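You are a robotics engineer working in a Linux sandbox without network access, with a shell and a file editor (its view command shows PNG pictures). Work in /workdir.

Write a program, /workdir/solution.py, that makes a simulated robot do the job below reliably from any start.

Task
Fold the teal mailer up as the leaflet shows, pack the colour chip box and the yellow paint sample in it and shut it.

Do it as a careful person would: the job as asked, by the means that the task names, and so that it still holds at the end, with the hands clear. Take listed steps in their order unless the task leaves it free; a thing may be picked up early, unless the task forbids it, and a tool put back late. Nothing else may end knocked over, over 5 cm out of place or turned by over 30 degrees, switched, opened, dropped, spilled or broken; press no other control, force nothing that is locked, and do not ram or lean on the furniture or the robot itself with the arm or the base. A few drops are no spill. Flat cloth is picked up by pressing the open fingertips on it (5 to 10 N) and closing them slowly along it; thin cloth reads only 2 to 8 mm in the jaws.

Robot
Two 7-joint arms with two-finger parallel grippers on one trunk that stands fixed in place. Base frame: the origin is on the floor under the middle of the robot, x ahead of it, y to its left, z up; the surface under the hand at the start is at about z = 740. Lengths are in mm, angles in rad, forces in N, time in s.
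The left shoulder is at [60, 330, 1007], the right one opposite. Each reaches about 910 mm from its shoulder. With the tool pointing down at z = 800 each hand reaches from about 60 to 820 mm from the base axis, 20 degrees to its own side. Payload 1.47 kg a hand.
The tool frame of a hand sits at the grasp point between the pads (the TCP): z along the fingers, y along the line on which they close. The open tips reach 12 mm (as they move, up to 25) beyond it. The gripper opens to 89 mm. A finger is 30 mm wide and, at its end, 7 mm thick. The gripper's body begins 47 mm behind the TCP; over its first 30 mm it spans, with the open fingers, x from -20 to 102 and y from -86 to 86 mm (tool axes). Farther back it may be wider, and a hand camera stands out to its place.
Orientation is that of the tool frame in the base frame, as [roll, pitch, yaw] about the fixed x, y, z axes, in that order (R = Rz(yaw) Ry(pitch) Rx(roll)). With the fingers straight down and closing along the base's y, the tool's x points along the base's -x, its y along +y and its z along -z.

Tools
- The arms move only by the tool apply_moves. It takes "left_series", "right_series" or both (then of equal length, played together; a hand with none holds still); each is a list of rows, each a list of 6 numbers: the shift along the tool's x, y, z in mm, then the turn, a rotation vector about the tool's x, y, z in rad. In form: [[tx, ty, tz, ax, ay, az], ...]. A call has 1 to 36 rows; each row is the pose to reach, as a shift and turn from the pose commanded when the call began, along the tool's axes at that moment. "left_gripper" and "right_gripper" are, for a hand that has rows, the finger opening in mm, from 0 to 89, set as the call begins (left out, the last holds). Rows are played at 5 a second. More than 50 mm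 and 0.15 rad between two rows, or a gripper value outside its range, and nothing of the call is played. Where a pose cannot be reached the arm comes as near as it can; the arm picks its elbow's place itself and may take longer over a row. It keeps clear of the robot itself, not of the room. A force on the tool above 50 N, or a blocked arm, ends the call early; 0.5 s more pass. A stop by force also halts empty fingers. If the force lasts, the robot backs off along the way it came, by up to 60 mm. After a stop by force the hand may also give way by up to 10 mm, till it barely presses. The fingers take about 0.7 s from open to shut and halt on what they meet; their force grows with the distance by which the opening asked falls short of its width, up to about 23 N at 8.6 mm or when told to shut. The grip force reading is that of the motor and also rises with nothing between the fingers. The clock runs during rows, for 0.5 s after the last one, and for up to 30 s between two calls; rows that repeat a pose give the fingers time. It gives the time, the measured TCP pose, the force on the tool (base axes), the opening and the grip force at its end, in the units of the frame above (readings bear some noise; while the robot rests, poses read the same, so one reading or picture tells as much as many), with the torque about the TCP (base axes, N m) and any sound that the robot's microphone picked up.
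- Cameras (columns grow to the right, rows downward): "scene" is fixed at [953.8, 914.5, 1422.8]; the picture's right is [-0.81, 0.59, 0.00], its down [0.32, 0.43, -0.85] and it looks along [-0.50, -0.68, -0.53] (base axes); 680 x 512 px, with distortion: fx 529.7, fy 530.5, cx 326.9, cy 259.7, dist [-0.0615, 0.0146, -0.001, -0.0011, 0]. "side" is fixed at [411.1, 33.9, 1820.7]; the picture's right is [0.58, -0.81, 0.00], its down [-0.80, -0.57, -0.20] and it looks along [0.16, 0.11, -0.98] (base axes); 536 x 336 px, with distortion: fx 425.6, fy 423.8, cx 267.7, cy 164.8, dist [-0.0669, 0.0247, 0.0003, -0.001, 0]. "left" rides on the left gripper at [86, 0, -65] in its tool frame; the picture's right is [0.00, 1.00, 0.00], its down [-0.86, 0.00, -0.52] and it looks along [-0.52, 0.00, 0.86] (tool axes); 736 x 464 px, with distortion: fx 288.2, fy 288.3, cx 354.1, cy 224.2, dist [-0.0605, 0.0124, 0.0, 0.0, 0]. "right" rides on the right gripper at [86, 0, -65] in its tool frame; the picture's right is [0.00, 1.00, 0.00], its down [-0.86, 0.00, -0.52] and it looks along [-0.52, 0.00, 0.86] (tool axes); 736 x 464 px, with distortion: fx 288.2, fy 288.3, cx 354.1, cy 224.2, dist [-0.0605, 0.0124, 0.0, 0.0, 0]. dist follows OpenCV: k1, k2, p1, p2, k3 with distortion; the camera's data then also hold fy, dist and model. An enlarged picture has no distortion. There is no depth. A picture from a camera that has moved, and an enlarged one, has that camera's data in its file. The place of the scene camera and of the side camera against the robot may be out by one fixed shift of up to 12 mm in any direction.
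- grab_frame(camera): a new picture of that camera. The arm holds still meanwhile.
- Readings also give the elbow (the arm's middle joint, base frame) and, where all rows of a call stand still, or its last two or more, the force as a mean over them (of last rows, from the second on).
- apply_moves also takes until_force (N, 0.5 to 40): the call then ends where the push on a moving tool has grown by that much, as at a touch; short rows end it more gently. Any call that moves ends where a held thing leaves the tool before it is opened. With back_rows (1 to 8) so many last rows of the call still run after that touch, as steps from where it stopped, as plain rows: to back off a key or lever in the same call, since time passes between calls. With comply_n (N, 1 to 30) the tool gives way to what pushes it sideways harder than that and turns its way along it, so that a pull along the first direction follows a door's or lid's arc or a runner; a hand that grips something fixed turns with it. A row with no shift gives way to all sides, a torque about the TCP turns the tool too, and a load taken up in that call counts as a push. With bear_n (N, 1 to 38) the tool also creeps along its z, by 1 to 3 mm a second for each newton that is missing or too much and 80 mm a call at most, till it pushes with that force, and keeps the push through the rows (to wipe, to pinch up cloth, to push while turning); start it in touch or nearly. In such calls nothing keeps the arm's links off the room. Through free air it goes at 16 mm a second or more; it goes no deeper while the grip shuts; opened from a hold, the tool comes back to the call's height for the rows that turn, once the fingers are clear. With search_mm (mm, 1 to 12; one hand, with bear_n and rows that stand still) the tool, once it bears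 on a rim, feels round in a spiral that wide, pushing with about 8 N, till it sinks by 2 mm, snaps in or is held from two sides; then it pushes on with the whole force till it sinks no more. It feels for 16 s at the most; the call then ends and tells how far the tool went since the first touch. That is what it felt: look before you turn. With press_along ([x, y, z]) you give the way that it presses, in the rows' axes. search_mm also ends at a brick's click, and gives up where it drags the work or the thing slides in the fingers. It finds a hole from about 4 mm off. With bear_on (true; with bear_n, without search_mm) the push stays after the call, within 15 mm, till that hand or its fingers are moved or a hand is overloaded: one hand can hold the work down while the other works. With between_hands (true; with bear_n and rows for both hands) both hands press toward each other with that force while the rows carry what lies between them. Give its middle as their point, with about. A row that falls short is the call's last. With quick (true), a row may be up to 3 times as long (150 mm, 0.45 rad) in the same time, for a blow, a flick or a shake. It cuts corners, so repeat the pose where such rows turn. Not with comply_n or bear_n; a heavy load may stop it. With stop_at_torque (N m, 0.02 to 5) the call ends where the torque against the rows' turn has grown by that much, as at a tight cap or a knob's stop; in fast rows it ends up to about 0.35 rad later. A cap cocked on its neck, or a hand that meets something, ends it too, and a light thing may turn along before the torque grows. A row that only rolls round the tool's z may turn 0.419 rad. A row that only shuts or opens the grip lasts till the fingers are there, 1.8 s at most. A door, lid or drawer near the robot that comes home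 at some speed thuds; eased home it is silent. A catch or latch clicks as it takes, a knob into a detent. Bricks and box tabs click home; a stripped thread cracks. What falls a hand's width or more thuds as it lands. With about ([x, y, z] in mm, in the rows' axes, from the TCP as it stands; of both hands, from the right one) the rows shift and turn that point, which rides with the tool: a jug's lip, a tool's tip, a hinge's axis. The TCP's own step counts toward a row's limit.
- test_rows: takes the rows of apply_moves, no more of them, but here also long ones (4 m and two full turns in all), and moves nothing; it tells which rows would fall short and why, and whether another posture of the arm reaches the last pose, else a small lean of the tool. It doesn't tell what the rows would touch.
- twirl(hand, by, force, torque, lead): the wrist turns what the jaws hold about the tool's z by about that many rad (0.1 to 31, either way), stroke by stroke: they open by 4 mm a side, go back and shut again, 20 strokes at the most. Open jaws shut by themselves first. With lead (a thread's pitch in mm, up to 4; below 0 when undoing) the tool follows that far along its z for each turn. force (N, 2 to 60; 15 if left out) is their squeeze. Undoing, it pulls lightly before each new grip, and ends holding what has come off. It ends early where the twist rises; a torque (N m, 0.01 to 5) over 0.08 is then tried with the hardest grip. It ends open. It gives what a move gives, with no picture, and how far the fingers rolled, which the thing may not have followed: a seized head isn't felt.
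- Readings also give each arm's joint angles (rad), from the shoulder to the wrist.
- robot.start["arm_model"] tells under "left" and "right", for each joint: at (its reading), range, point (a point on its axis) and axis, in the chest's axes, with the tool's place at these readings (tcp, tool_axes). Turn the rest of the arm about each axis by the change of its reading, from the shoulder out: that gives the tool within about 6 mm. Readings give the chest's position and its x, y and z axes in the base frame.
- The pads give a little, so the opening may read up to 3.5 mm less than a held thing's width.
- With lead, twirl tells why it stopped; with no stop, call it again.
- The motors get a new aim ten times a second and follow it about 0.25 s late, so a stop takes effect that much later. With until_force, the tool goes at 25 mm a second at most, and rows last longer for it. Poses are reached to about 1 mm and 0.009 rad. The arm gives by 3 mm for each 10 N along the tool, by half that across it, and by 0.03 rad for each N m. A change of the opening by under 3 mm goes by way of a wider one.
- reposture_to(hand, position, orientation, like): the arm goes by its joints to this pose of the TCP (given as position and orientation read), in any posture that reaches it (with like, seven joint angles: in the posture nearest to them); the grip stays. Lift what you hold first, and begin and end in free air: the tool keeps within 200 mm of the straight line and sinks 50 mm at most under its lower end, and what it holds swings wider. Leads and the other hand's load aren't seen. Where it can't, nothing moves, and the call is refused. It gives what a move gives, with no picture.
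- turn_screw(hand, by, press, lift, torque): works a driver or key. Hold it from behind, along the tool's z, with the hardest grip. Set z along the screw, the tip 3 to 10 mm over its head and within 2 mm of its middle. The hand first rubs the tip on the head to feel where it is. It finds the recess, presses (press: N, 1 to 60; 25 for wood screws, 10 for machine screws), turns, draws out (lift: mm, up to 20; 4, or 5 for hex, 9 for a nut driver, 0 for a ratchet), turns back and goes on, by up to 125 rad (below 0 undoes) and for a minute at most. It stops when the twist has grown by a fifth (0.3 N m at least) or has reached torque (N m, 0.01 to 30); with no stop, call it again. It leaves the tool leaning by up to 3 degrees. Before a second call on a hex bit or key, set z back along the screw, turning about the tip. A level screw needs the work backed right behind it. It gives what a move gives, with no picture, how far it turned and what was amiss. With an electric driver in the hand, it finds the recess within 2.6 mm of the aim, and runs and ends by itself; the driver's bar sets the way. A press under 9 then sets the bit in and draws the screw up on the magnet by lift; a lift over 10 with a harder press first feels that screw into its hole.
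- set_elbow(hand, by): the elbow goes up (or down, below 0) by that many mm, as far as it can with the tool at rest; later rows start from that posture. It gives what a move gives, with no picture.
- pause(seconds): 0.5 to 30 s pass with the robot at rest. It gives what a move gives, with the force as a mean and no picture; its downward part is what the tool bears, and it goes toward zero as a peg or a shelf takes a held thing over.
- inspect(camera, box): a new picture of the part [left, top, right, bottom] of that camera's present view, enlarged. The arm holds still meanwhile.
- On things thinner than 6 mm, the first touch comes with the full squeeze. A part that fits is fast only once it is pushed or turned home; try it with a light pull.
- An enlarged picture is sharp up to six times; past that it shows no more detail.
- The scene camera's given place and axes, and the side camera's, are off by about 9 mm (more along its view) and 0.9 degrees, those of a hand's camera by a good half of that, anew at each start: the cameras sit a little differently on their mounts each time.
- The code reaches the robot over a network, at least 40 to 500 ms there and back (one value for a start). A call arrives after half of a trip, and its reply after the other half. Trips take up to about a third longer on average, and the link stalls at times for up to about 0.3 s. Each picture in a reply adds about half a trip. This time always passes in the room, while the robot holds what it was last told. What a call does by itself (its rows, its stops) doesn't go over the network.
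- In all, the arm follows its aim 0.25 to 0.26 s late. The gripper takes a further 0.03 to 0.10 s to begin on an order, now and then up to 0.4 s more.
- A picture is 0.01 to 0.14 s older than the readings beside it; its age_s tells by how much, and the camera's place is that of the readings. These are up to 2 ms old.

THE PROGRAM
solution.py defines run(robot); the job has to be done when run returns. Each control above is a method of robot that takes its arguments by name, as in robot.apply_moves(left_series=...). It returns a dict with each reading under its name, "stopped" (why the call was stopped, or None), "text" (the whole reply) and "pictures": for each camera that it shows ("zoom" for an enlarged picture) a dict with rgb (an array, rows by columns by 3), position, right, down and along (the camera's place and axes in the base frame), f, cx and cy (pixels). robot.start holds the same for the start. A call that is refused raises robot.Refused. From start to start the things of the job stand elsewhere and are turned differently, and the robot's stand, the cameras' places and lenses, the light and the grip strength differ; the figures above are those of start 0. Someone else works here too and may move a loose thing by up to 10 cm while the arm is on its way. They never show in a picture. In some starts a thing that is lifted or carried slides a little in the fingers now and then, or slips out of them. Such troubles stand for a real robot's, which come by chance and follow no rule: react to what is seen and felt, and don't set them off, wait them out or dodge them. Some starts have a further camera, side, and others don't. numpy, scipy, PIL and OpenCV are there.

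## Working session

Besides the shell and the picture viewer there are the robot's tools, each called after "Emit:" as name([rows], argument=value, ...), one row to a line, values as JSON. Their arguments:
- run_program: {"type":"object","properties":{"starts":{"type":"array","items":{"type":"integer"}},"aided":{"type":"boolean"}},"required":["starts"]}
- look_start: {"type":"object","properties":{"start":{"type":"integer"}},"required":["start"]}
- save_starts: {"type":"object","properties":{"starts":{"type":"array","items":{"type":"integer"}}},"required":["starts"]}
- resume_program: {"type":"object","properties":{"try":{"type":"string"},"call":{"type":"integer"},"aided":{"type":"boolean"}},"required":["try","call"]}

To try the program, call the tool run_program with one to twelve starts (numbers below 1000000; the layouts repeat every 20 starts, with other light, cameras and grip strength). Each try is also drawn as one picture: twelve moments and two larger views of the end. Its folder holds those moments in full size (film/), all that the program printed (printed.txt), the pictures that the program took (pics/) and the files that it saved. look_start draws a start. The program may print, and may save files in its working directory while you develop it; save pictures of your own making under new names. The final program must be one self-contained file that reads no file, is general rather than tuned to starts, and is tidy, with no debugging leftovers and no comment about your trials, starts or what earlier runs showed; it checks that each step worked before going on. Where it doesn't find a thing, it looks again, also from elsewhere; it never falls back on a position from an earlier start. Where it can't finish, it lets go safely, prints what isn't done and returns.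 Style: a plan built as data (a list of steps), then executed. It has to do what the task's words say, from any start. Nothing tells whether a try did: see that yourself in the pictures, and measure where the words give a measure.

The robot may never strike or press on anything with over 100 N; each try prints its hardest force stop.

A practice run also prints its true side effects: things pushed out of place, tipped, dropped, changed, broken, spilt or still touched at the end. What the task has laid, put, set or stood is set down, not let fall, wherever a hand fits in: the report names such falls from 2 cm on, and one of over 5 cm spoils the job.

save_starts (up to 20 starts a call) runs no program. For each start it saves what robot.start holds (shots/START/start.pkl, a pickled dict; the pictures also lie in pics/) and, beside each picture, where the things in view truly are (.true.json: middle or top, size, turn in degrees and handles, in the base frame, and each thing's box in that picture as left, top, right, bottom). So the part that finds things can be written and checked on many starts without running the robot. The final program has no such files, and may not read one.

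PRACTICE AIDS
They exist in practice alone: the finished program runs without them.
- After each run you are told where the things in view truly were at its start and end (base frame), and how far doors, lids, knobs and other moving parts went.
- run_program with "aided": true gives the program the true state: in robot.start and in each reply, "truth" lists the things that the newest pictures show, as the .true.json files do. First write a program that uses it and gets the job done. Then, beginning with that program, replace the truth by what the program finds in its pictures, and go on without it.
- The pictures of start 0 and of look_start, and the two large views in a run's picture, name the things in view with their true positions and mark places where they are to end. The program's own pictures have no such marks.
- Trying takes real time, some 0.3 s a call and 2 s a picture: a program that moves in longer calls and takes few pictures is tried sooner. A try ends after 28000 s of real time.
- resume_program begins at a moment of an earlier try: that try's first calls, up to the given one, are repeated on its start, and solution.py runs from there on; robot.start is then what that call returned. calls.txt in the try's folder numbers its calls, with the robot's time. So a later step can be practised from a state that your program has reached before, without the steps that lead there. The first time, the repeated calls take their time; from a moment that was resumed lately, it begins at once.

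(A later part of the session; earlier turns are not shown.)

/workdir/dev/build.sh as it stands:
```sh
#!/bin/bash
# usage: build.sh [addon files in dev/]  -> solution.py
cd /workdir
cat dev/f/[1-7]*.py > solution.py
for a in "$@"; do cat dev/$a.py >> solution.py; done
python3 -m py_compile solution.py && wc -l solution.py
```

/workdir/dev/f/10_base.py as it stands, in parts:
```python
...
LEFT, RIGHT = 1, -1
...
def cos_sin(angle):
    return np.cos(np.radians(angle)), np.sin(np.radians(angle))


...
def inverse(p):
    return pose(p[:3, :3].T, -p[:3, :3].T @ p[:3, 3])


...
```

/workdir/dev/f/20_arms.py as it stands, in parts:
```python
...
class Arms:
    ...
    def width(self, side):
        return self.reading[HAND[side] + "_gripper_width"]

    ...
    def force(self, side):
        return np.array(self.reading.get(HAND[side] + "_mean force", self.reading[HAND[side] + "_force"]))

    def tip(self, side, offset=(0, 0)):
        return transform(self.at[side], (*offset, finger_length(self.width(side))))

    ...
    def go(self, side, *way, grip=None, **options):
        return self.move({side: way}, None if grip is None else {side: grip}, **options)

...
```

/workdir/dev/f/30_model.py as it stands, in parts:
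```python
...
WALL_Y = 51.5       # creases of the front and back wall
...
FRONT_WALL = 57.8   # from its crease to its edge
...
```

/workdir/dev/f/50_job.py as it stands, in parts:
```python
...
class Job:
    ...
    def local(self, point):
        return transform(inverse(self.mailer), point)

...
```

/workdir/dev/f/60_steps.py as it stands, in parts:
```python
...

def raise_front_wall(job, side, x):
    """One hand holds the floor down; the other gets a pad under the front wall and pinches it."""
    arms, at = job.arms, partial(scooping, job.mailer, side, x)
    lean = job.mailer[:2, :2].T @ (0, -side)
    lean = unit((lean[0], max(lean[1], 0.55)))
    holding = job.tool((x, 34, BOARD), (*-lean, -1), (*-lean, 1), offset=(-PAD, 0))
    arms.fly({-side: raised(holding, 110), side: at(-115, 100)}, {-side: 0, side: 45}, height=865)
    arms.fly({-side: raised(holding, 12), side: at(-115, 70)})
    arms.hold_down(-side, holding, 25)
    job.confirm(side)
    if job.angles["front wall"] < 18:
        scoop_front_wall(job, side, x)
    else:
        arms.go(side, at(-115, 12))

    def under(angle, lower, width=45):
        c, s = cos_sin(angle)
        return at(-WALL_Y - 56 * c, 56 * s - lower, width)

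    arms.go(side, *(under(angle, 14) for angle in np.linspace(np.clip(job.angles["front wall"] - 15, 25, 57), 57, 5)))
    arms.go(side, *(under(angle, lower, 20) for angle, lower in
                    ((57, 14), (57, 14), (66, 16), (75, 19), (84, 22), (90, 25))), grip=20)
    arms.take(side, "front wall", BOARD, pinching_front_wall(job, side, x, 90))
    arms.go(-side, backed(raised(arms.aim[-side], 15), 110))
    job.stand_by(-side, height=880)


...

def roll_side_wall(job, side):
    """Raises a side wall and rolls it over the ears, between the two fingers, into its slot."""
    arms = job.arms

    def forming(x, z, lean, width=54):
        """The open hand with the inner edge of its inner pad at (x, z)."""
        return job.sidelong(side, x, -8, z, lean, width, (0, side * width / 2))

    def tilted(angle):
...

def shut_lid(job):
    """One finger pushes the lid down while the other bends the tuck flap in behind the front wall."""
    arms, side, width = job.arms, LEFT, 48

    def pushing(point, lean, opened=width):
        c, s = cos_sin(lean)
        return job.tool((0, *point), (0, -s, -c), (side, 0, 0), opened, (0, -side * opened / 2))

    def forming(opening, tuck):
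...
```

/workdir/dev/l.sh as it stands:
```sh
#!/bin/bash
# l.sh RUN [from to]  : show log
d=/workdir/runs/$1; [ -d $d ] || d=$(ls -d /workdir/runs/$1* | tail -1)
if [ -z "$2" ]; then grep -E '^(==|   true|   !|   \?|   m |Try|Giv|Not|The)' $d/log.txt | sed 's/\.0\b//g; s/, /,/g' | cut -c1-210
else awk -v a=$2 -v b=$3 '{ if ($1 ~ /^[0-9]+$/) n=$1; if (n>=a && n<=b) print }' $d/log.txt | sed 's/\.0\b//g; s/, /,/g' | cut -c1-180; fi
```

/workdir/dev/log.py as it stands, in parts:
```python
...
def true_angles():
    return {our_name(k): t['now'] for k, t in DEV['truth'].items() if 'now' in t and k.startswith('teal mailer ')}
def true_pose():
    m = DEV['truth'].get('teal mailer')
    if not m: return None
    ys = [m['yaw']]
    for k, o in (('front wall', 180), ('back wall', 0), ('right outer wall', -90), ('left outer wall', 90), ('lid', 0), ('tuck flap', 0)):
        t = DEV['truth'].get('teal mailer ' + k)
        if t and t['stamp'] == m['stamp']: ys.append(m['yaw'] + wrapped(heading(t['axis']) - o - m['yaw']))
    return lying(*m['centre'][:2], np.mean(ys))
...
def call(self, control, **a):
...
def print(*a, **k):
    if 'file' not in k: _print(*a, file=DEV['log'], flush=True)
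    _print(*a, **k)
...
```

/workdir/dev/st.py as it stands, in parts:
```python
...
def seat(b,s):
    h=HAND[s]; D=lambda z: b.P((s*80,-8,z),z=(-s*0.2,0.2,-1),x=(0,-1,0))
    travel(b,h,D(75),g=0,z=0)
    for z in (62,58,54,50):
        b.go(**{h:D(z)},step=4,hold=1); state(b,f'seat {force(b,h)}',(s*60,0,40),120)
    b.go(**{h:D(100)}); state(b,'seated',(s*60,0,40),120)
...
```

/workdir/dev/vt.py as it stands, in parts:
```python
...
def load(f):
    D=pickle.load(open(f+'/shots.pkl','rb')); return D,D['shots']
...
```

```bash
cd /workdir; dev/l.sh 051_start11 249 277 | grep -v 'fly err' | sed 's/ q6=[0-9.]*//g; s/roll_side_wall/roll/g; s/ E-[0-9]*//'; echo; dev/l.sh 051_start6 189 215 | grep -v 'fly err'| sed 's/ q6=[0-9.]*//g; s/roll_side_wall/roll/g; s/ E-[0-9]*//'; grep -n 'roll_side_wall left share' runs/051_start{0,1,2,3}/log.txt | cut -c1-140
```

```text
  249 square_back_wall<roll L[103.1,106.6,93.5] F[-0.6,-0.2,0.3] w0.1
  250 square_back_wall<roll L[164.2,81,94] F[0.3,0.3,-1.1] w0.1
  251 roll L[249.6,-10,50.8] F[0.4,-0.3,0.1] w54
  252 roll R[-51.3,-51.2,45.9] F[0.6,-0.7,2.4] w2.7
  253 roll L[186.1,-7.3,35.3] F[-0.8,-1.1,0.9] w54
  254 roll R[-35.1,-51.1,31.9] F[-0.1,0.2,0.4] w2.7
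  255 roll L[109.7,-7.1,84.6] F[1.2,0,1.2] w54
   ? 256 roll left share 0.60 moved(-0.7,3.4,-0.4) seen err(-0.7,3,-0.4) believed err(0,-0.4,-0) cpu 0.5
  257 roll L[61.4,-8.5,52] F[0.9,-0.9,2.1] w54.2
  258 roll L[61.9,-8.2,44.5] F[-1.3,0.3,2.5] w53.8
  259 roll L[65.1,-7.9,37.5] F[0.5,-1,2] w48.5
  260 roll L[66.4,-8.5,34.2] F[-1.1,1,1.3] w43.5
  261 roll L[69.1,-8,29.2] F[-1.9,-0.2,1.1] w38.1
  262 roll L[70.5,-7.4,9.2] F[-0.7,0.3,3] w34
  263 roll L[73.9,-7.5,7] F[-1.2,0.6,0.5] w24.3
  264 roll L[77.4,-8,7.5] F[0.3,0.5,-0.5] w16.3
  265 roll L[79.2,-7.8,7.3] F[2.3,0.5,-0.1] w9.1 R[-36.4,-52,32.3] F[-2.5,-0.7,0.5] w2.7
  266 let_go<roll L[78.9,-8.5,7.8] F[0.3,0.3,-0.2] w29.9
  267 roll L[79.1,-7,87.8] F[0.3,0.4,-0.3] w29.9
  268 seat_side_wall<roll L[79.6,-7.5,75.2] F[-0.1,0.3,0.1] w0
  269 seat_side_wall<roll L[78.4,-8.6,66.3] F[-0.2,3.9,8.2] w0
  270 seat_side_wall<roll L[78.1,-8.6,65.6] F[0.5,5.2,14.3] w0 R[-35.6,-51.6,32] F[-0.4,-1.6,-2.1] w2.7
  271 seat_side_wall<roll L[79.5,-9.7,99.3] F[-1.2,-0,0.2] w0
  272 let_go<release_front_wall R[-35.1,-51.6,32] F[0.2,0.3,-0.1] w29.8
  273 release_front_wall<roll R[-64.8,-51,94] F[-0.3,-0.6,-0.2] w29.8
  274 fly<stand_by L[190.2,-26.6,147.5] F[0.2,-0.2,-0.3] w0 R[-126.3,-41.1,133.5] F[0.4,0.2,-0.5] w0
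  275 fly<stand_by R[-186.9,-30.1,150.4] F[0.1,0,0.5] w0
  276 fly<stand_by L[191.5,-26.8,150.8] F[0.6,-0.1,1.1] w0
   m share 0.71 err(0.7,1.3,0.2) cpu 5.6 Lfe+5 Lbe+6 Lh2+17 Lh3+28 Rfe+10
   m share 0.71 err(0.6,1.2,0.1) cpu 4.5 Lfe+17 Lh2+14 Lh3+27 Rfe+10
== roll in the left side wall call 284 t=476 cpu=56 clicks 0 M(530.8,40.6,89.4) FW=85 BW=81 Lfe=102 Lbe=85 Lh1=51 Lh2=60 Lh3=86 Rfe=96 Rbe=85 Rh1=5 Rh2=5 | (650.5,348.9,2.7) 
   true M(532,40,89.3) Lh3=60 Lh2=46 Lfe=85 Lh1=50 Lbe=82 FW=83 BW=81 Rfe=86 Rh1=6 Rbe=82 | (645,360,180) (758,-391,-139)

  189 square_back_wall<roll L[100.5,105.4,97] F[0.1,0.6,0.2] w0.1
  190 square_back_wall<roll L[164.6,79.1,95.8] F[0.3,0.4,0.3] w0.1
  191 roll L[251.2,-9.6,52.5] F[-0.1,1.3,-0.7] w54.4
  192 roll R[-51.1,-51.5,45.3] F[0.7,0.1,1] w2.6
  193 roll L[186.5,-8.4,36.7] F[0.2,0.3,-0.3] w54.4
  194 roll R[-37.9,-52.2,30.7] F[-0.1,0,3.2] w2.6
  195 roll L[108.3,-8.6,84.6] F[0.8,0.8,1.3] w54.5 R[-37.9,-51.8,30.7] F[-0.6,0.7,3.8] w2.6
   ? 196 roll left share 0.58 moved(-2.9,3.6,-0.3) seen err(0.6,3.9,-0.5) believed err(3.4,0.2,-0.2) cpu 0.7
  197 roll L[61.6,-9.8,51.3] F[1,0.7,2] w54.5 R[-38.2,-51.9,30.7] F[-2.2,-0.1,2.6] w2.6
  198 roll L[63,-8.9,43.4] F[-2.1,-0.4,2] w53.6
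  199 roll L[65.8,-9.2,38] F[0.2,-0.3,2.6] w48.8
  200 roll L[66.7,-8.9,33.1] F[-1.9,0.2,0.4] w43.3
  201 roll L[69.7,-8.4,29.4] F[-1.1,-0.7,1.7] w38 R[-37.5,-51.8,30.7] F[1.6,0.2,3.4] w2.6
  202 roll L[71.2,-8.7,8] F[-1,0.9,1.2] w33.6 R[-37.5,-52.2,30.3] F[1.2,0.9,3.6] w2.6
  203 roll L[73.8,-9.1,6.5] F[-1.9,0.2,-0.1] w23.9 R[-37.2,-52.3,30.1] F[1.3,-0.2,2.8] w3.1
   ! 204 stopped in row 3 (left hand): the held thing left the tool; the commanded pose is now the measured one
  204 roll L[77.3,-9.1,6.9] F[-3.4,-0.3,0.3] w19.2 R[-36.3,-51.7,30.4] F[3.2,-0.4,2.6] w2.9
  205 roll L[77.3,-7.6,7.9] F[-1.6,-1,-1.3] w16.1 R[-35,-51,30.4] F[3,1.1,0.7] w2.9
  206 roll L[79.2,-7.9,8] F[-0.2,-1.8,0.2] w9.2
  207 let_go<roll L[78.3,-7.1,8] F[-0.5,-0.2,0.1] w30.5
  208 roll L[79.6,-6.2,86.5] F[0.3,-0.2,-0.3] w30.5
  209 seat_side_wall<roll L[79.2,-7.7,74.7] F[-0.2,-0.1,0.1] w0
  210 seat_side_wall<roll L[78.4,-8.3,66] F[0.2,3.2,8] w0
  211 seat_side_wall<roll L[77.7,-8.4,66] F[0.9,5.2,13.3] w0
  212 seat_side_wall<roll L[77.1,-9.1,65.7] F[-0.1,7.9,18.3] w0
  213 seat_side_wall<roll L[80,-7.5,100.5] F[0.1,-0.3,0.3] w0
  214 let_go<release_front_wall R[-35.9,-51.6,30.5] F[-0.2,0.1,0] w29.8
  215 release_front_wall<roll R[-65.9,-50.8,93.7] F[0.4,-0,0] w29.8
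runs/051_start0/log.txt:209:   ? 225 roll_side_wall left share 0.59 moved(-2.7,1.6,-0.3) seen err(-1.2,1.8,-0.6) believed err(1.4,0.1,-0.3) 
runs/051_start1/log.txt:207:   ? 226 roll_side_wall left share 0.61 moved(-3.6,3.8,-0.2) seen err(-2.6,2.8,-0.2) believed err(1.0,-1.0,0.0) 
runs/051_start2/log.txt:154:   ? 168 roll_side_wall left share 0.61 moved(-1.1,2.5,-0.3) seen err(-1.5,2.6,-0.4) believed err(-0.4,0.2,-0.1)
runs/051_start3/log.txt:206:   ? 225 roll_side_wall left share 0.59 moved(-1.5,3.0,-0.6) seen err(-2.7,1.3,-0.7) believed err(-1.2,-1.7,-0.1
```

```bash
cd /workdir; cat > dev/rs.py <<'E'
import sys,re,glob
for d in sorted(sum([glob.glob(f'/workdir/runs/{a}*') for a in sys.argv[1:]],[])):
    L=open(d+'/log.txt').read().split('\n'); out=None
    for i,l in enumerate(L):
        if 'roll_side_wall' in l and 'share' in l: out=[d[-11:],l.split()[1],re.search(r'believed (\S+)',l).group(1)]
        elif out is None and 'seat_side_wall<' in l: out=[d[-11:],l.split()[0]]
        if out is not None:
            if 'heard' in l: out.append('CLICK')
            m=re.search(r'^\s+\d+ (\S+) ([LR])\[(.*?)\] F\[(.*?)\] w([\d.]+)',l)
            if m and 'seat' in m[1]:
                z=m[3].split(', ')[2]; f=m[4].split(', ')[2]
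                if float(z)<72: out.append(f'z{z}/F{f}')
            elif m and 'let_go<roll' in m[1]: out.append('open')
            elif m and m[1].startswith('roll') and float(m[5])<12 and float(m[5])>6: out.append('w'+m[5])
            if l.startswith('   true'):
                out.append(' '.join(re.findall(r'[LR]h\d=\d{2,3}|[FB]W=\d+',l))); print(*out); out=None
E
python3 dev/rs.py 049 051
```

```text
/049_start0 174 CLICK z65.3/F4.2 z64.9/F10.3 z64.7/F15.9 Lh3=96 Lh2=83 Lh1=90 BW=85 FW=90
/049_start0 206 z62.0/F-0.2 z58.8/F0.8 z55.1/F0.7 z52.4/F0.1 Lh3=96 Lh2=83 Lh1=90 BW=85 FW=89
/049_start0 241 z62.2/F0.0 z58.1/F-0.2 z55.0/F0.9 z54.7/F3.6 Lh3=96 Lh2=83 Lh1=90 BW=85 FW=90 Rh2=137 Rh3=38
/049_start0 274 z61.8/F0.0 z58.1/F0.7 z55.5/F1.9 z55.0/F4.7 Lh3=96 Lh2=84 Lh1=90 BW=85 FW=90 Rh2=136 Rh3=42
/049_start0 307 z62.1/F-0.9 z58.0/F0.5 z55.7/F1.4 z55.1/F5.8 Lh3=96 Lh2=84 Lh1=90 BW=85 FW=90 Rh2=136 Rh3=43
049_start12 159 CLICK z65.4/F5.9 z65.0/F12.3 z64.1/F18.1 BW=84 FW=90 Lh3=90 Lh1=90 Lh2=90
049_start12 191 CLICK z64.9/F6.7 z64.6/F12.3 z64.5/F17.7 Rh3=95 Rh2=84 Rh1=90 BW=85 FW=90 Lh3=90 Lh1=90 Lh2=89
/049_start4 170 CLICK z65.4/F7.4 z64.8/F13.1 z64.3/F17.5 BW=85 Lh1=90 Lh2=90 Lh3=89 FW=90
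/049_start4 204 CLICK z65.3/F6.4 z30.8/F-0.8 z30.2/F-1.8 BW=86 Lh1=90 Lh2=90 Lh3=89 Rh1=90 Rh2=88 Rh3=92 FW=90
/049_start5 169 CLICK z65.2/F7.0 z64.8/F12.5 z64.4/F17.5 BW=85 Lh3=92 Lh2=87 FW=90 Lh1=90
/049_start5 204 CLICK z65.2/F7.4 z64.7/F12.7 z34.0/F-2.8 Rh2=92 Rh3=87 Rh1=90 BW=86 Lh3=92 Lh2=87 FW=90 Lh1=90
/049_start6 198 CLICK z65.2/F7.0 z65.0/F12.1 z64.7/F16.7 BW=84 FW=90 Lh1=90 Lh2=85 Lh3=95
/049_start6 231 CLICK z65.1/F3.5 z64.8/F10.0 z64.6/F14.4 Rh3=98 Rh2=81 Rh1=90 BW=85 FW=90 Lh1=90 Lh2=84 Lh3=95
/051_start0 225 err(1.4,0.1,-0.3) w9.3 open CLICK z65.3/F5.8 z65.1/F12.7 z64.8/F17.4 Lh3=95 Lh2=85 Lh1=90 BW=83 FW=90
/051_start0 261 err(0.9,0.1,0.1) w9.1 open CLICK z65.9/F6.7 z65.0/F11.7 z64.4/F14.7 Lh3=95 Lh2=85 Lh1=90 BW=84 FW=90 Rh1=90 Rh2=90 Rh3=90
/051_start1 226 err(1.0,-1.0,0.0) w9.4 open CLICK z65.3/F4.9 z65.0/F9.5 z64.7/F16.3 BW=85 FW=90 Lh3=96 Lh2=84 Lh1=90
/051_start1 264 err(1.0,0.7,-0.1) w9.4 open CLICK z65.7/F6.5 z64.9/F10.5 z64.1/F15.8 Rh3=85 Rh2=94 Rh1=90 BW=86 FW=90 Lh3=96 Lh2=83 Lh1=90
051_start11 256 err(0.0,-0.4,-0.0) w9.1 open z66.3/F8.2 z65.6/F14.3 Lh3=60 Lh2=46 Lh1=50 FW=83 BW=81
051_start11 299 err(0.6,1.2,0.1) Lh3=62 Lh2=41 Lh1=51 FW=83 BW=81
051_start11 336 err(3.3,-1.7,0.4) Lh3=62 Lh2=48 Lh1=51 FW=83 BW=81
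051_start11 377 err(1.0,-1.0,0.0) Lh3=62 Lh2=44 Lh1=51 FW=83 BW=81
/051_start2 168 err(-0.4,0.2,-0.1) w9.1 open CLICK z65.3/F7.4 z64.7/F13.6 z64.2/F18.5 FW=90 Lh3=88 Lh2=91 Lh1=90 BW=84
/051_start2 206 err(-1.9,-1.0,-0.1) w9.4 open CLICK z65.2/F4.6 z64.9/F11.1 z64.7/F14.9 Rh3=94 Rh2=86 Rh1=90 FW=90 Lh3=88 Lh2=91 Lh1=90 BW=85
/051_start3 225 err(-1.2,-1.7,-0.1) w9.2 open CLICK z65.6/F5.1 z64.9/F11.6 z64.4/F14.2 BW=84 FW=90 Lh1=90 Lh2=87 Lh3=92
/051_start3 262 err(-4.5,0.8,0.0) open CLICK z64.2/F5.3 z31.0/F-1.2 z30.9/F-2.0 Rh3=98 Rh2=81 Rh1=90 BW=84 FW=90 Lh1=90 Lh2=87 Lh3=92
/051_start6 196 err(3.4,0.2,-0.2) w9.2 open z66.0/F8.0 z66.0/F13.3 z65.7/F18.3 BW=81 FW=83 Lh1=51 Lh2=46 Lh3=59
/051_start6 240 err(-0.7,0.2,0.2) BW=82 FW=83 Lh1=51 Lh2=41 Lh3=58
/051_start6 280 err(2.0,-3.0,0.0) BW=82 FW=83 Lh1=50 Lh2=40 Lh3=60
/051_start6 325 err(0.5,2.2,-0.2) BW=81 FW=83 Lh1=50 Lh2=40 Lh3=62
```

```bash
cd /workdir; cat > dev/ta.py <<'E'
import sys,glob,pickle
# ta.py RUN name... : true angles at each fresh shot
names=sys.argv[2:]
for d in sorted(glob.glob(f'/workdir/runs/{sys.argv[1]}*')):
    S=pickle.load(open(d+'/shots.pkl','rb'))['shots']; last=None; o=[]
    by={}
    for s in S: by[s['moves']]=s
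    for m,s in by.items():
        v=[s['truth'].get('teal mailer '+n) for n in names]
        v=['-' if t is None or t['stamp']!=m else f"{t['now']:.0f}" for t in v]
        if any(x not in('-','0','-0') for x in v): o.append(f"{s['ncall']}{s['label'].split()[0][0]}{s['label'].split()[-1][0]}:"+'/'.join(v))
    print(d[-10:],*o[:12])
E
python3 dev/ta.py 051 "back wall" "front wall"; dev/l.sh 051_start11 172 186 | grep -v 'fly err' | sed 's/ q6=[0-9.]*//g; s/ E-[0-9]*//; s/R\[.*//'
```

```text
051_start0 119br:0/89 134br:-/82 140mw:0/82 173mw:82/89 194mw:73/90 217fe:73/90 225fe:81/90 255fe:83/90 261fe:83/90 287ps:84/90 289ps:84/90 296ps:84/90
051_start1 92br:-0/89 108br:-/83 115mw:-0/83 149mw:83/90 171mw:74/89 194mw:74/90 218fe:75/90 226fe:84/90 258fe:85/90 264fe:85/90 290ps:86/90 293ps:86/90
51_start11 114br:0/5 122br:0/5 141br:0/89 160br:-/82 167mw:-0/82 201mw:81/90 225mw:73/90 248fe:74/90 256fe:80/90 291fe:80/90 299fe:82/90 328fe:79/89
051_start2 57br:1/89 73br:-/83 79mw:0/83 113mw:82/90 135mw:72/89 160fe:73/90 168fe:82/90 200fe:84/90 206fe:84/90 235ps:85/90 237ps:85/90 257ps:-/90
051_start3 92br:0/24 100br:0/24 114br:0/89 131br:-/83 138mw:0/83 171mw:82/89 193mw:73/89 217fe:70/90 225fe:82/89 256fe:84/90 262fe:84/90 289ps:84/90
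051_start6 84br:0/90 100br:-/83 106mw:-0/83 142mw:82/90 164mw:75/90 188fe:74/90 196fe:80/90 232fe:80/90 240fe:81/90 272fe:80/90 280fe:81/90 317fe:81/90
  172 fly<fold_back_wall L[24.6,258.2,74.6] F[0.4,-0.4,0.4] w60 
  173 fold_back_wall L[23,223.9,-5.6] F[0.4,2.6,-0.1] w60.8 
  174 fold_back_wall L[24.2,-98.9,154.6] F[1.4,1,0.6] w60.5 
  175 fold_back_wall L[24.2,-56.1,125.7] F[-1.2,-0.1,0.9] w60.5 
  176 fold_back_wall L[25.7,-32,95.5] F[0.2,1,0.6] w0 
  177 fold_back_wall L[24.3,20.8,38.4] F[-0.1,1.8,0.4] w0 
  178 fold_back_wall L[24.8,18.1,32.3] F[0.5,1.8,6.3] w0 
  179 fold_back_wall L[24.5,16.4,30.1] F[2.2,3.7,10.5] w0 
  180 fold_back_wall L[24.9,14.3,27.1] F[4.2,6.4,18.8] w0 
  181 fold_back_wall L[24.5,12.8,25.1] F[5.7,9,23.8] w0 
  182 fold_back_wall L[23.9,126.7,112] F[-0,-0.2,-0.1] w0 
  183 fold_back_wall L[229.6,131.1,200] F[-0.1,0.5,0.2] w0 
   ! 184 stopped in row 3 (right hand): the held thing left the tool; the commanded pose is now the measured one
  184 fold_back_wall 
  185 fold_back_wall 
  186 fly<stand_by L[187.3,-20.9,148.8] F[-0.6,1,-0.1] w0 
```

```bash
cd /workdir; for s in 0 11 3 6 1 2; do echo "start $s"; grep -E 'scoop_front_wall|raise_front_wall.*share|^Trying to fold up the front' runs/051_start$s/log.txt | sed 's/ q6=[0-9.]*//g; s/ E-[0-9]*//; s/scoop_front_wall<raise_front_wall//; s/\.0\b//g; s/, /,/g; s/ w[0-9.]*//g; s/raise_front_wall//; s/Trying.*/SLIP/; s/ cpu.*//; s/share.*believed//' | awk '{printf "%s\n",$0}' | cut -c1-110 | head -24; done
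```

```text
start 0
   ? 55  left  err(0.2,-0.7,0.2)
  56  L[30,-92.5,9.1] F[-0.7,0,0.4] R[18.7,28.6,13.2] F[-3.3,-0.3,24.5]
  57 touch<scoop_front_wall L[29.9,-92.7,3.4] F[0.5,-0.4,0.7] R[18.7,28.6,13.2] F[-3.8,1.3,25.3]
  58  L[28.5,-85.7,2.8] F[0.4,-7.8,5.8] R[18.8,28.7,13.2] F[-3.5,1.1,24.7]
  59  L[28.3,-51.9,51.2] F[-0.1,-0.2,-0.3] R[18.8,28.7,13.2] F[-3.8,1.4,25]
SLIP
   ? 78  left  err(0.4,-1.3,0.2)
  79  L[27.8,-93,10] F[-0.2,-0.4,-0.4] R[19.3,28.9,12.9] F[-0.4,-0.3,27.1]
  80 touch<scoop_front_wall L[28.6,-93,3.2] F[-0.3,-0.4,0] R[19.3,28.9,12.9] F[-0.7,0.2,26.4]
  81  L[28,-85.1,2.8] F[0.5,-10.2,8.7] R[19.3,29,12.9] F[-1,0.6,26]
  82  L[28.2,-50.9,50.7] F[0.2,-0.6,-0.2] R[19.4,29,12.9] F[-1.5,0.3,26.2]
SLIP
   ? 102  left  err(0,-0.9,0.2)
  103  L[28,-92.5,9.4] F[0.5,-0.6,-0.9] R[19,27.9,13] F[-0.4,-0.5,27.4]
  104 touch<scoop_front_wall L[29,-92.9,3.2] F[0.4,-0,0] R[19,27.8,13] F[-1.1,-1.4,27.8]
  105  L[27.9,-85.7,2.9] F[0.9,-9.9,6.1] R[19.1,27.9,13] F[-1.1,-0.5,27.2]
  106  L[27.8,-53.9,55] F[-0.1,-8.4,7.8] R[19,28.3,13] F[-1.3,0.2,26.6]
  107  L[27.2,-90,13] F[0.7,1.1,0.2] R[19,28.4,13] F[0.4,-0.7,27.8]
start 11
   ? 44  left  err(2.9,-1.2,0.3)
  45  L[28.2,-92.3,8.5] F[0.4,0,-0.9] R[34.1,24.4,13.2] F[0.1,-1,26.8]
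  46 touch<scoop_front_wall L[29.1,-92.3,3.4] F[-0.2,-0.2,0.2] R[34.1,24.4,13.2] F[0.7,-1.8,26.6]
  47  L[27.7,-86.1,3.2] F[0.4,-4.7,1.8] R[34.1,24.4,13.2] F[0.2,-1.1,27.2]
  48  L[27.7,-85.8,3.1] F[0,-7.5,0.2] R[34.1,24.4,13.2] F[0.5,-1.1,27.1]
  49  L[28.4,-50.2,49.5] F[0.5,0.2,0.2] R[34.3,24.8,13.2] F[0.5,0.7,27.1]
SLIP
   ? 70  left  err(1.7,-1.7,0.1)
  71  L[28.4,-91.7,9.5] F[-0.4,-0.1,0.6] R[33.6,25.2,13.3] F[0.5,-0.3,26.8]
  72 touch<scoop_front_wall L[29.3,-92.4,3.1] F[0.3,1,-0.3] R[33.5,25.2,13.3] F[0.7,-1.6,27.1]
  73  L[28.3,-85.7,3] F[-1.3,-3.9,2.4] R[33.5,25.2,13.3] F[0.5,-1.3,27.6]
  74  L[27.9,-85.2,2.8] F[1.1,-7.3,3.3] R[33.6,25.2,13.2] F[0.6,-0.8,27.1]
  75  L[28.7,-51.3,48.7] F[-0.6,1,-1] R[33.7,25.5,13.2] F[0.2,0.8,28.3]
SLIP
   ? 95  left  err(1.7,-1.5,0.1)
  96  L[29.5,-94.4,8.9] F[-0.4,-0.4,0.6] R[32.8,27.6,13.2] F[0.8,-0.4,28.2]
  97 touch<scoop_front_wall L[27.9,-93.8,3.1] F[0.1,0.3,-0.4] R[32.8,27.6,13.2] F[-0.5,-1.4,27.5]
  98  L[27.1,-85.5,2.8] F[-0.6,-4.2,1.2] R[32.8,27.6,13.2] F[0.2,-1,27.6]
  99  L[27.2,-85.1,2.7] F[-1.6,-7.8,0.4] R[32.7,27.6,13.2] F[0.1,-1,27.6]
  100  L[27.8,-49.9,49.7] F[0.4,0,0.9] R[32.8,28.5,13.2] F[0.5,1,28.7]
SLIP
   ? 122  left  err(1.8,-1,-0.1)
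  123  L[29.7,-92.4,11] F[0.3,0.6,0.1] R[33,25,13] F[-1,-0.9,26.5]
  124 touch<scoop_front_wall L[29.1,-92.2,3.4] F[-0.5,-0.1,0.1] R[33,25,13] F[-0.7,-0.8,26.7]
start 3
   ? 71  left  err(-2,0,-0.2)
  72  L[-28.9,-93.9,10.4] F[-0.3,0.9,-0.1] R[-20.8,29.6,13.4] F[2.3,-1.5,25.9]-0.5
  73 touch<scoop_front_wall L[-29,-93.4,3.3] F[-0.4,-0.2,-0.6] R[-20.8,29.6,13.4] F[2,-0.8,24.7]-0.5
  74  L[-27.7,-86.8,2.8] F[-1.1,-6.9,2.9] R[-20.9,29.8,13.4] F[1.9,-1.4,25.3]-0.5
  75  L[-27.7,-86.5,2.9] F[-0.8,-8.9,1.3] R[-20.8,29.9,13.4] F[1.8,-1.4,25.5]-0.5
  76  L[-27.5,-50.8,50.3] F[0.5,0.1,-0.8] R[-20.7,31.1,13.4] F[0.8,2.1,26.4]-0.5
SLIP
   ? 100  left  err(-2.2,-0.2,-0.2)
start 6
   ? 42  right  err(-2.1,-0.4,0.4)
  43  L[-19.6,26.3,13.1] F[3,1.7,25.2] R[-28.5,-90.4,9.8] F[0.1,-0.1,-0.4]
  44 touch<scoop_front_wall L[-19.6,26.3,13.1] F[2.8,1.5,25] R[-28,-91.4,3] F[-0.1,0.2,-1.9]
  45  L[-19.6,26.3,13.1] F[3.1,2.1,25.5] R[-27.9,-86,2.6] F[1,-10.1,8.3]
  46  L[-19.7,26.3,13.1] F[2.5,1.2,26] R[-28.5,-50.4,51.7] F[1,0.4,0.7]
SLIP
   ? 67  right  err(-1.1,-0.2,0.3)
  68  L[-20.2,28.1,13.2] F[2.7,1,26.1] R[-28.1,-93.9,8.4] F[-0.6,-0.1,0.6]
  69 touch<scoop_front_wall L[-20.2,28.1,13.2] F[1.8,0.1,26.1] R[-27.8,-93.6,3.2] F[0.4,0.1,0.3]
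  70  L[-20.3,28.1,13.2] F[2.1,0.8,25.6] R[-28,-86.1,2.6] F[0.4,-9,5.8]
  71  L[-20.4,28.4,13.2] F[1.7,1.5,25.5] R[-27.9,-52.6,55.7] F[-0.4,-7.4,8.2]
  72  L[-20.4,28.5,13.2] F[2.4,0.8,25.5] R[-27.2,-89.2,12] F[0.2,0.1,-0.1]
start 1
   ? 75  right  err(-0.2,0.8,0.4)
  76  L[-37.7,30.3,13.1] F[-0.5,0.5,27.4] R[-29,-93.2,9] F[0.4,-0.2,0.3]
  77 touch<scoop_front_wall L[-37.7,30.3,13.1] F[-1.2,-0.2,27.3] R[-29,-93.7,2.8] F[-0.4,0.6,0.1]
  78  L[-37.7,30.6,13.1] F[-0.5,0.6,27.5] R[-28.8,-87,2.6] F[2.9,-9.1,-0.4]
  79  L[-37.7,31,13.2] F[-0.8,1.3,27.4] R[-28.9,-55.4,55] F[0.4,-4.8,2.1]
  80  L[-37.7,31,13.2] F[-0.1,1,28.5] R[-27.9,-89.9,12] F[0.4,0.7,0]
start 2
   ? 40  right  err(0.4,-1,0)
  41  L[37.5,28.7,13.2] F[0.7,-2.2,26.1] R[28.3,-91.5,9.1] F[-0.5,-0.3,-0.1]
  42 touch<scoop_front_wall L[37.5,28.8,13.2] F[1.5,-1.3,26.8] R[28.5,-92.6,2.9] F[-0.3,-1.5,-0.4]
  43  L[37.5,28.8,13.2] F[0.9,-0.1,26.3] R[26.8,-85.7,2.7] F[2.2,-9.4,5.6]
  44  L[37.5,29.1,13.2] F[0.6,0.6,25.6] R[26.6,-54,54.9] F[1.5,-8.1,7.4]
  45  L[37.4,29.2,13.2] F[0.7,0.5,26.2] R[28.1,-89.1,12.4] F[-0.5,-0.2,0.8]
```

```bash
cd /workdir
ls runs/051_start0/state_* | head -3; sed -n 48,60p runs/051_start0/calls.txt | cut -c1-150
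dev/x.sh runs/051_start0/state_48.pkl log <<'E' 2>&1 | tail -1
E
ls runs/051_start0/*.pkl | tr '\n' ' '
```

```text
runs/051_start0/state_134.pkl
runs/051_start0/state_14.pkl
runs/051_start0/state_166.pkl
48 90.9 s grab_frame
49 94.3 s apply_moves
50 97.5 s apply_moves
51 99.4 s apply_moves
52 101.1 s set_elbow
53 103.4 s apply_moves
54 105.5 s apply_moves
55 105.8 s grab_frame
56 107.7 s apply_moves
57 109.4 s apply_moves
58 111.4 s apply_moves
59 116.7 s apply_moves
60 118.3 s apply_moves
1636 solution.py
runs/051_start0/shots.pkl runs/051_start0/state_134.pkl runs/051_start0/state_14.pkl runs/051_start0/state_166.pkl runs/051_start0/state_188.pkl runs/051_start0/state_211.pkl runs/051_start0/state_249.pkl runs/051_start0/state_285.pkl runs/051_start0/state_306.pkl runs/051_start0/state_315.pkl runs/051_start0/state_335.pkl runs/051_start0/state_354.pkl runs/051_start0/state_375.pkl runs/051_start0/state_398.pkl runs/051_start0/state_436.pkl runs/051_start0/state_48.pkl runs/051_start0/state_72.pkl runs/051_start0/state_95.pkl 
```

```bash
cd /workdir; dev/x.sh runs/051_start0/state_48.pkl log <<'E'
side, x = LEFT, 28
at = partial(scooping, job.mailer, side, x)
table = job.local(arms.tip(side, (0, -side * 22.5)))[2]
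print('table', table)
def on_arc(angle, squeeze, lower):
    c, s = cos_sin(angle)
    radius = FRONT_WALL - squeeze * (1 - 0.4 * s)
    return at(-WALL_Y - radius * c, table + radius * s - lower * c)
def rep(tag):
    arms.call('grab_frame', camera='right')
    p = job.local(arms.tip(side, (0, -side * 22.5))); F = job.mailer[:3, :3].T @ arms.force(side)
    d = inverse(job.mailer) @ true_pose()
    print(tag, f"pad y{p[1]:.1f} z{p[2]:.1f} F{F[1]:.1f},{F[2]:.1f} w{arms.width(side)} FW{true_angles()['front wall']:.1f} edge z{1.5+57.8*np.sin(np.radians(true_angles()['front wall'])):.1f} dy{d[1,3]:.1f}")
for squeeze, lower in ((6, 1.3), (9, 0.3)):
    arms.go(side, on_arc(0, 0, lower), on_arc(0, squeeze, lower), dwell=3); rep('sq')
    for a in range(2, 22, 2):
        arms.go(side, on_arc(a, squeeze, lower), dwell=2); rep(a)
    arms.go(side, on_arc(20, -8, 0), at(-115, 5)); rep('back')
E
```

```text
1654 solution.py
```

Emit:
resume_program(try="051_start0", call=57, aided=true)

```text
start 0: the program ran to its end; ended at 156 s after 48 calls; force stops 0; side effects: sample box is still touched; picture: runs/052_start0/film.png
truly, at the start (base frame, mm): teal mailer middle [560.0, 73.0, 741.0], turned -122.0 degrees; colour chip box middle [566.0, -156.0, 748.0], turned 50.0 degrees; teal mailer inside top [563.0, 71.0, 743.0], turned -122.0 degrees; yellow paint sample middle [574.0, 381.0, 750.0], turned 100.0 degrees; teal mailer right inner wall middle [466.0, -78.0, 741.0], turned to -0.0 degrees (shut 90.0, open 0.0); teal mailer right wall top middle [483.0, -51.0, 741.0], turned to -0.0 degrees (shut 90.0, open 0.0); teal mailer right outer wall middle [500.0, -23.0, 741.0], turned to -0.0 degrees (shut 90.0, open 0.0); teal mailer right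 back ear middle [573.0, -56.0, 741.0], turned to 0.0 degrees (shut 90.0, open 0.0); teal mailer right front ear middle [438.0, 28.0, 741.0], turned to -0.0 degrees (shut 90.0, open 0.0); teal mailer right lid wing middle [647.0, -91.0, 741.0], turned to 0.0 degrees (shut 90.0, open 0.0); teal mailer back wall middle [629.0, 30.0, 741.0], turned to -0.0 degrees (shut 90.0, open 0.0); teal mailer front wall middle [492.0, 116.0, 741.0], turned to 0.0 degrees (shut 90.0, open 0.0); teal mailer lid middle [696.0, -12.0, 741.0], turned to -0.0 degrees (shut 90.0, open 0.0); teal mailer tuck flap middle [760.0, -52.0, 741.0], turned to -0.0 degrees (shut 90.0, open 0.0); teal mailer left back ear middle [682.0, 118.0, 741.0], turned to 0.0 degrees (shut 90.0, open 0.0); teal mailer left front ear middle [547.0, 202.0, 741.0], turned to -0.0 degrees (shut 90.0, open 0.0)
truly, at the end (base frame, mm): teal mailer middle [561.0, 73.0, 741.0], turned -122.0 degrees; colour chip box middle [647.0, -279.0, 748.0], turned 0.0 degrees; teal mailer inside top [564.0, 70.0, 743.0], turned -122.0 degrees; yellow paint sample middle [566.0, 435.0, 750.0], turned 180.0 degrees; teal mailer front wall middle [492.0, 115.0, 742.0], turned to -0.0 degrees (shut 90.0, open 0.0); teal mailer back wall middle [630.0, 30.0, 741.0], turned to 0.0 degrees (shut 90.0, open 0.0); teal mailer right front ear middle [439.0, 28.0, 742.0], turned to 0.0 degrees (shut 90.0, open 0.0); teal mailer right back ear middle [574.0, -57.0, 742.0], turned to 0.1 degrees (shut 90.0, open 0.0); teal mailer right outer wall middle [501.0, -23.0, 742.0], turned to 0.1 degrees (shut 90.0, open 0.0); teal mailer right wall top middle [484.0, -51.0, 742.0], turned to -0.0 degrees (shut 90.0, open 0.0); teal mailer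 lid middle [697.0, -12.0, 742.0], turned to -0.0 degrees (shut 90.0, open 0.0); teal mailer left front ear middle [547.0, 202.0, 742.0], turned to -0.0 degrees (shut 90.0, open 0.0); teal mailer right lid wing middle [648.0, -92.0, 742.0], turned to 0.0 degrees (shut 90.0, open 0.0); teal mailer left back ear middle [683.0, 117.0, 742.0], turned to 0.0 degrees (shut 90.0, open 0.0); teal mailer right inner wall middle [467.0, -78.0, 742.0], turned to -0.0 degrees (shut 90.0, open 0.0); teal mailer left outer wall middle [621.0, 168.0, 742.0], turned to 0.0 degrees (shut 90.0, open 0.0)
truly, parts that move: teal mailer right inner wall turns from 90 (shut) to 0 (open) degrees: -0 at the start, -0 to -0 on the way, -0 at the end; teal mailer right wall top turns from 90 (shut) to 0 (open) degrees: -0 at the start, -0 to -0 on the way, -0 at the end; teal mailer right outer wall turns from 90 (shut) to 0 (open) degrees: -0 at the start, -0 to 0.1 on the way, 0.1 at the end; teal mailer right back ear turns from 90 (shut) to 0 (open) degrees: 0 at the start, 0 to 0.1 on the way, 0.1 at the end; teal mailer right front ear turns from 90 (shut) to 0 (open) degrees: -0 at the start, -0 to -0 on the way, 0 at the end; teal mailer right lid wing turns from 90 (shut) to 0 (open) degrees: 0 at the start, 0 to 0 on the way, 0 at the end; teal mailer back wall turns from 90 (shut) to 0 (open) degrees: -0 at the start, -0 to -0 on the way, 0 at the end; teal mailer front wall turns from 90 (shut) to 0 (open) degrees: 0 at the start, 0 to 11.6 on the way, -0 at the end
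table 0.8809404245524775
sq pad y-108.1 z0.9 F-8.0,7.1 w46.9 FW-0.0 edge z1.5 dy0.7
2 pad y-108.2 z0.8 F-7.8,3.2 w46.4 FW-0.0 edge z1.5 dy0.7
4 pad y-108.2 z0.9 F-7.2,0.7 w46.4 FW0.0 edge z1.5 dy0.7
6 pad y-108.3 z2.3 F-6.3,0.0 w46.2 FW1.5 edge z3.0 dy1.5
8 pad y-108.3 z3.7 F-6.2,-0.5 w46.2 FW2.8 edge z4.3 dy1.5
10 pad y-108.1 z5.7 F-5.9,-0.7 w46.2 FW4.8 edge z6.3 dy1.5
12 pad y-107.7 z7.0 F-5.9,-1.4 w46.2 FW6.1 edge z7.6 dy1.5
14 pad y-107.4 z9.3 F-5.6,-1.1 w46.2 FW8.4 edge z9.9 dy1.5
16 pad y-107.0 z10.8 F-6.0,-1.7 w46.2 FW10.0 edge z11.5 dy1.5
18 pad y-106.5 z12.9 F-6.1,-1.9 w46.2 FW11.6 edge z13.1 dy1.5
20 pad y-100.9 z17.6 F-0.4,-0.0 w45.0 FW-0.0 edge z1.5 dy1.5
back pad y-114.9 z5.3 F0.1,1.2 w45.0 FW-0.0 edge z1.5 dy1.5
sq pad y-100.8 z3.3 F-2.6,5.1 w45.6 FW-0.0 edge z1.5 dy1.5
2 pad y-100.9 z3.4 F-1.2,2.2 w44.8 FW-0.0 edge z1.5 dy1.5
4 pad y-100.9 z4.1 F-0.2,0.3 w44.8 FW-0.0 edge z1.5 dy1.5
6 pad y-100.4 z5.4 F0.2,0.4 w44.8 FW-0.0 edge z1.5 dy1.5
8 pad y-100.8 z7.0 F-0.1,0.0 w44.8 FW-0.0 edge z1.5 dy1.5
10 pad y-99.9 z8.7 F0.2,0.1 w44.8 FW-0.0 edge z1.5 dy1.5
12 pad y-100.2 z10.7 F-0.5,-0.1 w44.8 FW-0.0 edge z1.5 dy1.5
14 pad y-99.6 z12.6 F-0.0,0.1 w44.8 FW-0.0 edge z1.5 dy1.5
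16 pad y-99.1 z13.9 F0.1,0.2 w44.8 FW-0.0 edge z1.5 dy1.5
18 pad y-99.5 z16.1 F-0.1,0.1 w44.8 FW-0.0 edge z1.5 dy1.5
20 pad y-98.7 z17.4 F0.1,0.1 w44.8 FW-0.0 edge z1.5 dy1.5
back pad y-115.1 z5.6 F-0.3,0.3 w44.8 FW-0.0 edge z1.5 dy1.5
```

```bash
cd /workdir; dev/l.sh 051_start2 | sed -n '/== roll in the right/,$p' | grep -v '^   ?' | sed 's/ [LR][fb]e=[0-9-]*//g; s/ [LR]h[123]=[0-9-]*//g; s/ cpu=[0-9]*//' | cut -c1-170; grep -h '^   ?' runs/051_start*/log.txt | awk '{print $3, $6, $7}' | sort | awk '{n[$1]++; if(!($1 in lo)||$2<lo[$1])lo[$1]=$2; gsub(/moved\(|\)/,"",$3); split($3,a,","); d=sqrt(a[1]^2+a[2]^2); if(d>m[$1])m[$1]=d; r=a[3]<0?-a[3]:a[3]; if(r>q[$1])q[$1]=r} END{for(k in n) print k,n[k],"minshare",lo[k],"maxmove",m[k],q[k]}'
```

```text
== roll in the right side wall call 232 t=454 E-418 clicks 2 M(528.5,42.3,89.2) FW=90 BW=87 | (587.2,460.9,-58) (546.2,-358.2,-3.9)
   true M(531,43,89.5) FW=90 BW=85 | (589,459,-58) (548,-355,0)
   ! 241 stopped in row 9 (left hand): the held thing left the tool; the commanded pose is now the measured one
Trying to pack the yellow paint sample: it slipped out of the fingers.
   m share 0.85 err(-0.9,2.6,-0.3) cpu 1.9 Rh2+5
== pack the yellow paint sample call 253 t=493 E-358 clicks 2 M(528.4,42.1,89.2) FW=90 BW=87 | (565.8,360.1,-35.6) (546.2,-358.2,-3.9
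   true M(531,43,89.5) FW=90 BW=85 | (569,359,-34) (548,-355,0)
   m share 0.86 err(-1,2.7,-0.3) cpu 1.7 Rh2+6
== pack the yellow paint sample call 277 t=535 E-348 clicks 2 M(528.3,42,89.2) FW=90 BW=87 | (515.5,64.4,-2.1) (546.2,-358.3,-3.7)
   true M(531,43,89.5) FW=90 BW=85 | (523,64,-1) (548,-355,0)
   m share 0.86 err(-0.9,2.7,-0.3) cpu 1.5 Rh2+6
== make room beside it call 287 t=552 E-352 clicks 2 M(528.3,42.2,89.2) FW=90 BW=87 | (516.1,84.2,-2.1) (546.2,-358.2,-3.9)
   true M(531,43,89.5) FW=90 BW=85 | (523,83,1) (548,-355,0)
   m share 0.84 err(-1,2.7,-0.3) cpu 1.8 
== pack the colour chip box call 310 t=592 E-349 clicks 2 M(528.3,42,89.2) FW=90 BW=87 | (516.5,85.9,-5.5) (526.8,12.3,-1.7)
   true M(531,43,89.5) FW=90 BW=85 | (523,83,1) (528,20,0)
   m share 0.81 err(-0,2,-0.4) cpu 3.1 
== fold the lid's left wing call 330 t=632 E-354 clicks 2 M(533,40,88.4) FW=94 BW=87 Lwing=88 | (522.4,83.2,-5.4) (535,19.2,-3.6)
   true M(535,40,88.9) FW=90 BW=86 Lwing=89 | (528,81,1) (533,19,-1)
   m share 0.82 err(0,2.8,-0.1) cpu 3.1 
== fold the lid's right wing call 350 t=674 E-356 clicks 2 M(534.2,41.1,88.1) FW=93 BW=88 Lwing=88 Rwing=86 | (524,83.6,-8.4) (540.2,
   true M(537,41,88.2) FW=90 Rwing=87 BW=86 Lwing=89 | (530,82,0) (534,19,-1)
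   m share 0.86 err(-0.1,2,-0.1) cpu 2.2 
== fold the tuck flap call 372 t=715 E-358 clicks 2 M(530,42.9,87.6) FW=88 BW=90 lid=-12 tuck=53 Lwing=88 Rwing=86 | (521.4,86.4,-7.1
   true M(532,43,87.8) FW=88 Rwing=87 BW=87 Lwing=89 lid=-8 tuck=52 | (528,84,0) (531,21,-2)
   ! 396 stopped in row 4 (left hand): the held thing left the tool; the commanded pose is now the measured one
   ! 399 stopped in row 4 (left hand): the held thing left the tool; the commanded pose is now the measured one
   ! 404 stopped in row 8 (right hand): the arm was blocked; the commanded pose is now the measured one
Trying to shut the lid: stopped in row 8 (right hand): the arm was blocked; the commanded pose is now the measured one.
   ! 408 stopped in row 3 (right hand): the arm was blocked (forearm on something outside); the commanded pose is now the measured one
   m share 0.81 err(-0.7,2.7,-0.1) cpu 4.2 lid-8 Rh2+5
== shut the lid call 420 t=800 E-505 clicks 2 M(527.3,41.4,87.6) FW=86 BW=93 lid=83 tuck=87 Lwing=88 Rwing=86 | (521.4,86.4,-7.1) (54
   true M(530,42,87.8) FW=86 Rwing=89 BW=91 Lwing=89 lid=91 tuck=88 | (525,84,0) (528,19,-2)
The mailer is folded,packed and shut.
hold_front_wall 29 minshare 0.67 maxmove 6.61891 0.9
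fold_back_wall 6 minshare 0.74 maxmove 2.51794 0.5
roll_side_wall 16 minshare 0.56 maxmove 6.41327 0.6
pack 8 minshare 0.54 maxmove 1.41421 0.4
raise_front_wall 13 minshare 0.51 maxmove 3.08058 0.3
hold_rim 8 minshare 0.63 maxmove 2.51794 0.7
fold_front_wall 6 minshare 0.55 maxmove 5.98164 0.5
fold_wing 8 minshare 0.73 maxmove 2.69258 1
```

```bash
cd /workdir; dev/l.sh 051_start2 378 412 | grep -v 'fly err' | sed 's/F\[[^]]*\]//g; s/ w[0-9.]*//g; s/shut_lid/sl/' | cut -c1-130; for s in 0 1 3; do grep -E 'shut_lid' runs/051_start$s/log.txt | grep -o 'E-[0-9]*' | tr '\n' ' '; echo; done
```

```text
  378 fly<sl L[37,48.2,243]  q6=0.6 R[-55.5,-55.2,66.3]  q6=0.7 E-330
  379 fly<sl L[-0.4,65.9,230.5]  q6=0.6 R[-55.5,-55.3,66.3]  q6=0.7 E-330
   elbow left [   6.  275. 1295.] [  21.  295. 1300.] 
  381 fly<sl L[0.3,62.8,231.9]  q6=0.6 R[-55.4,-55.2,66.3]  q6=0.7 E-330
  382 sl L[0.7,-22.4,153.3]  q6=0.5 R[-55.3,-56.1,66.5]  q6=0.7 E-330
  383 sl L[0.7,-11.5,140.8]  q6=0.5 R[-55.3,-55.9,66.5]  q6=0.7 E-330
  384 sl L[1.2,-22.2,124.4]  q6=0.9 R[-55.3,-56,66.5]  q6=0.7 E-330
  385 release_rim<sl L[0.9,-22.1,124.3]  q6=0.9 R[-148.5,-55,99.9]  q6=0.9 E-351
  386 sl R[-172.2,59.4,100.2]  q6=1 E-338
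  387 fly<sl R[-137.7,94,76.8]  q6=0.5 E-304
  388 fly<sl L[1.2,-22.2,124.1]  q6=0.9 R[-122,112.8,65.5]  q6=0.5 E-298
  389 sl R[8,65.2,37.4]  q6=0.4 E-181
  390 sl L[1,-24.6,110.8]  q6=1.1 E-180
  391 sl L[0.9,-22.1,99.7]  q6=1.3 E-180
  392 sl L[0.5,-14.5,91.3]  q6=1.2 E-180
  393 sl L[0.3,-17.6,84.9]  q6=1.3 E-180
  394 sl L[1.3,-22.4,77.3]  q6=1.5 E-180
  395 sl L[1,-21.2,75.6]  q6=1.3 E-180
   ! 396 stopped in row 4 (left hand): the held thing left the tool; the commanded pose is now the measured one
  396 sl L[1,-22.7,73.1]  q6=1.2 E-182
  397 sl L[0.8,-23,70.2]  q6=1.2 E-183
  398 sl L[0,-22.9,69.4]  q6=1 E-179
   ! 399 stopped in row 4 (left hand): the held thing left the tool; the commanded pose is now the measured one
  399 sl L[0.5,-21.8,63.6]  q6=0.8 E-179
  400 sl L[-0.2,-22.1,64.4]  q6=0.8 E-179
  401 sl L[-1.6,-21.2,64.1]  q6=0.7 E-179
  402 sl L[0.2,-21.9,120.5]  q6=0.8 R[-43.5,116.3,77.5]  q6=0.4 E-254
  403 sl R[-142.9,116.4,98.1]  q6=0.3 E-393
   ! 404 stopped in row 8 (right hand): the armas blocked; the commanded pose is now the measured one
  404 fly<stand_by L[49.8,-22,125.1]  q6=0.7 R[-159.9,60,131.8]  q6=-0.4 E-500
Trying to shut the lid: stopped in row 8 (right hand): the armas blocked; the commanded pose is now the measured one.
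  405 let_go<clear_hands L[47.6,-21.4,125.9]  q6=0.7 E-500
  406 clear_hands L[61.1,-14,195.8]  q6=0.9 E-505
  407 let_go<clear_hands R[-159.7,59.8,132]  q6=-0.4 E-505
   ! 408 stopped in row 3 (right hand): the armas blocked (forearm on something outside); the commanded pose is now the measured o
  408 clear_hands R[-145.5,64.4,152.3]  q6=-0.5 E-494
  409 fly<stand_by L[131.4,-18.3,239.1]  q6=1.2 E-493
   elbow left [ 188.  470. 1236.] [ 166.  358. 1285.] 
  411 fly<stand_by L[188.4,-19.9,150.7]  q6=1.3 E-493
  412 fly<stand_by L[188.5,-22,149.7]  q6=1.3 E-493
E-269 E-272 E-272 E-272 E-272 E-272 E-272 E-272 E-302 E-319 E-314 E-305 E-241 E-241 E-241 E-240 E-243 E-238 E-241 E-241 E-241 E-242 E-242 E-242 E-285 E-328 
E-320 E-319 E-322 E-322 E-322 E-322 E-322 E-322 E-347 E-348 E-312 E-304 E-243 E-243 E-243 E-243 E-241 E-241 E-241 E-241 E-244 E-242 E-242 E-243 E-289 E-327 
E-296 E-294 E-294 E-294 E-294 E-294 E-294 E-294 E-327 E-326 E-309 E-302 E-178 E-178 E-178 E-178 E-178 E-178 E-178 E-178 E-178 E-178 E-178 E-247 E-253 
```

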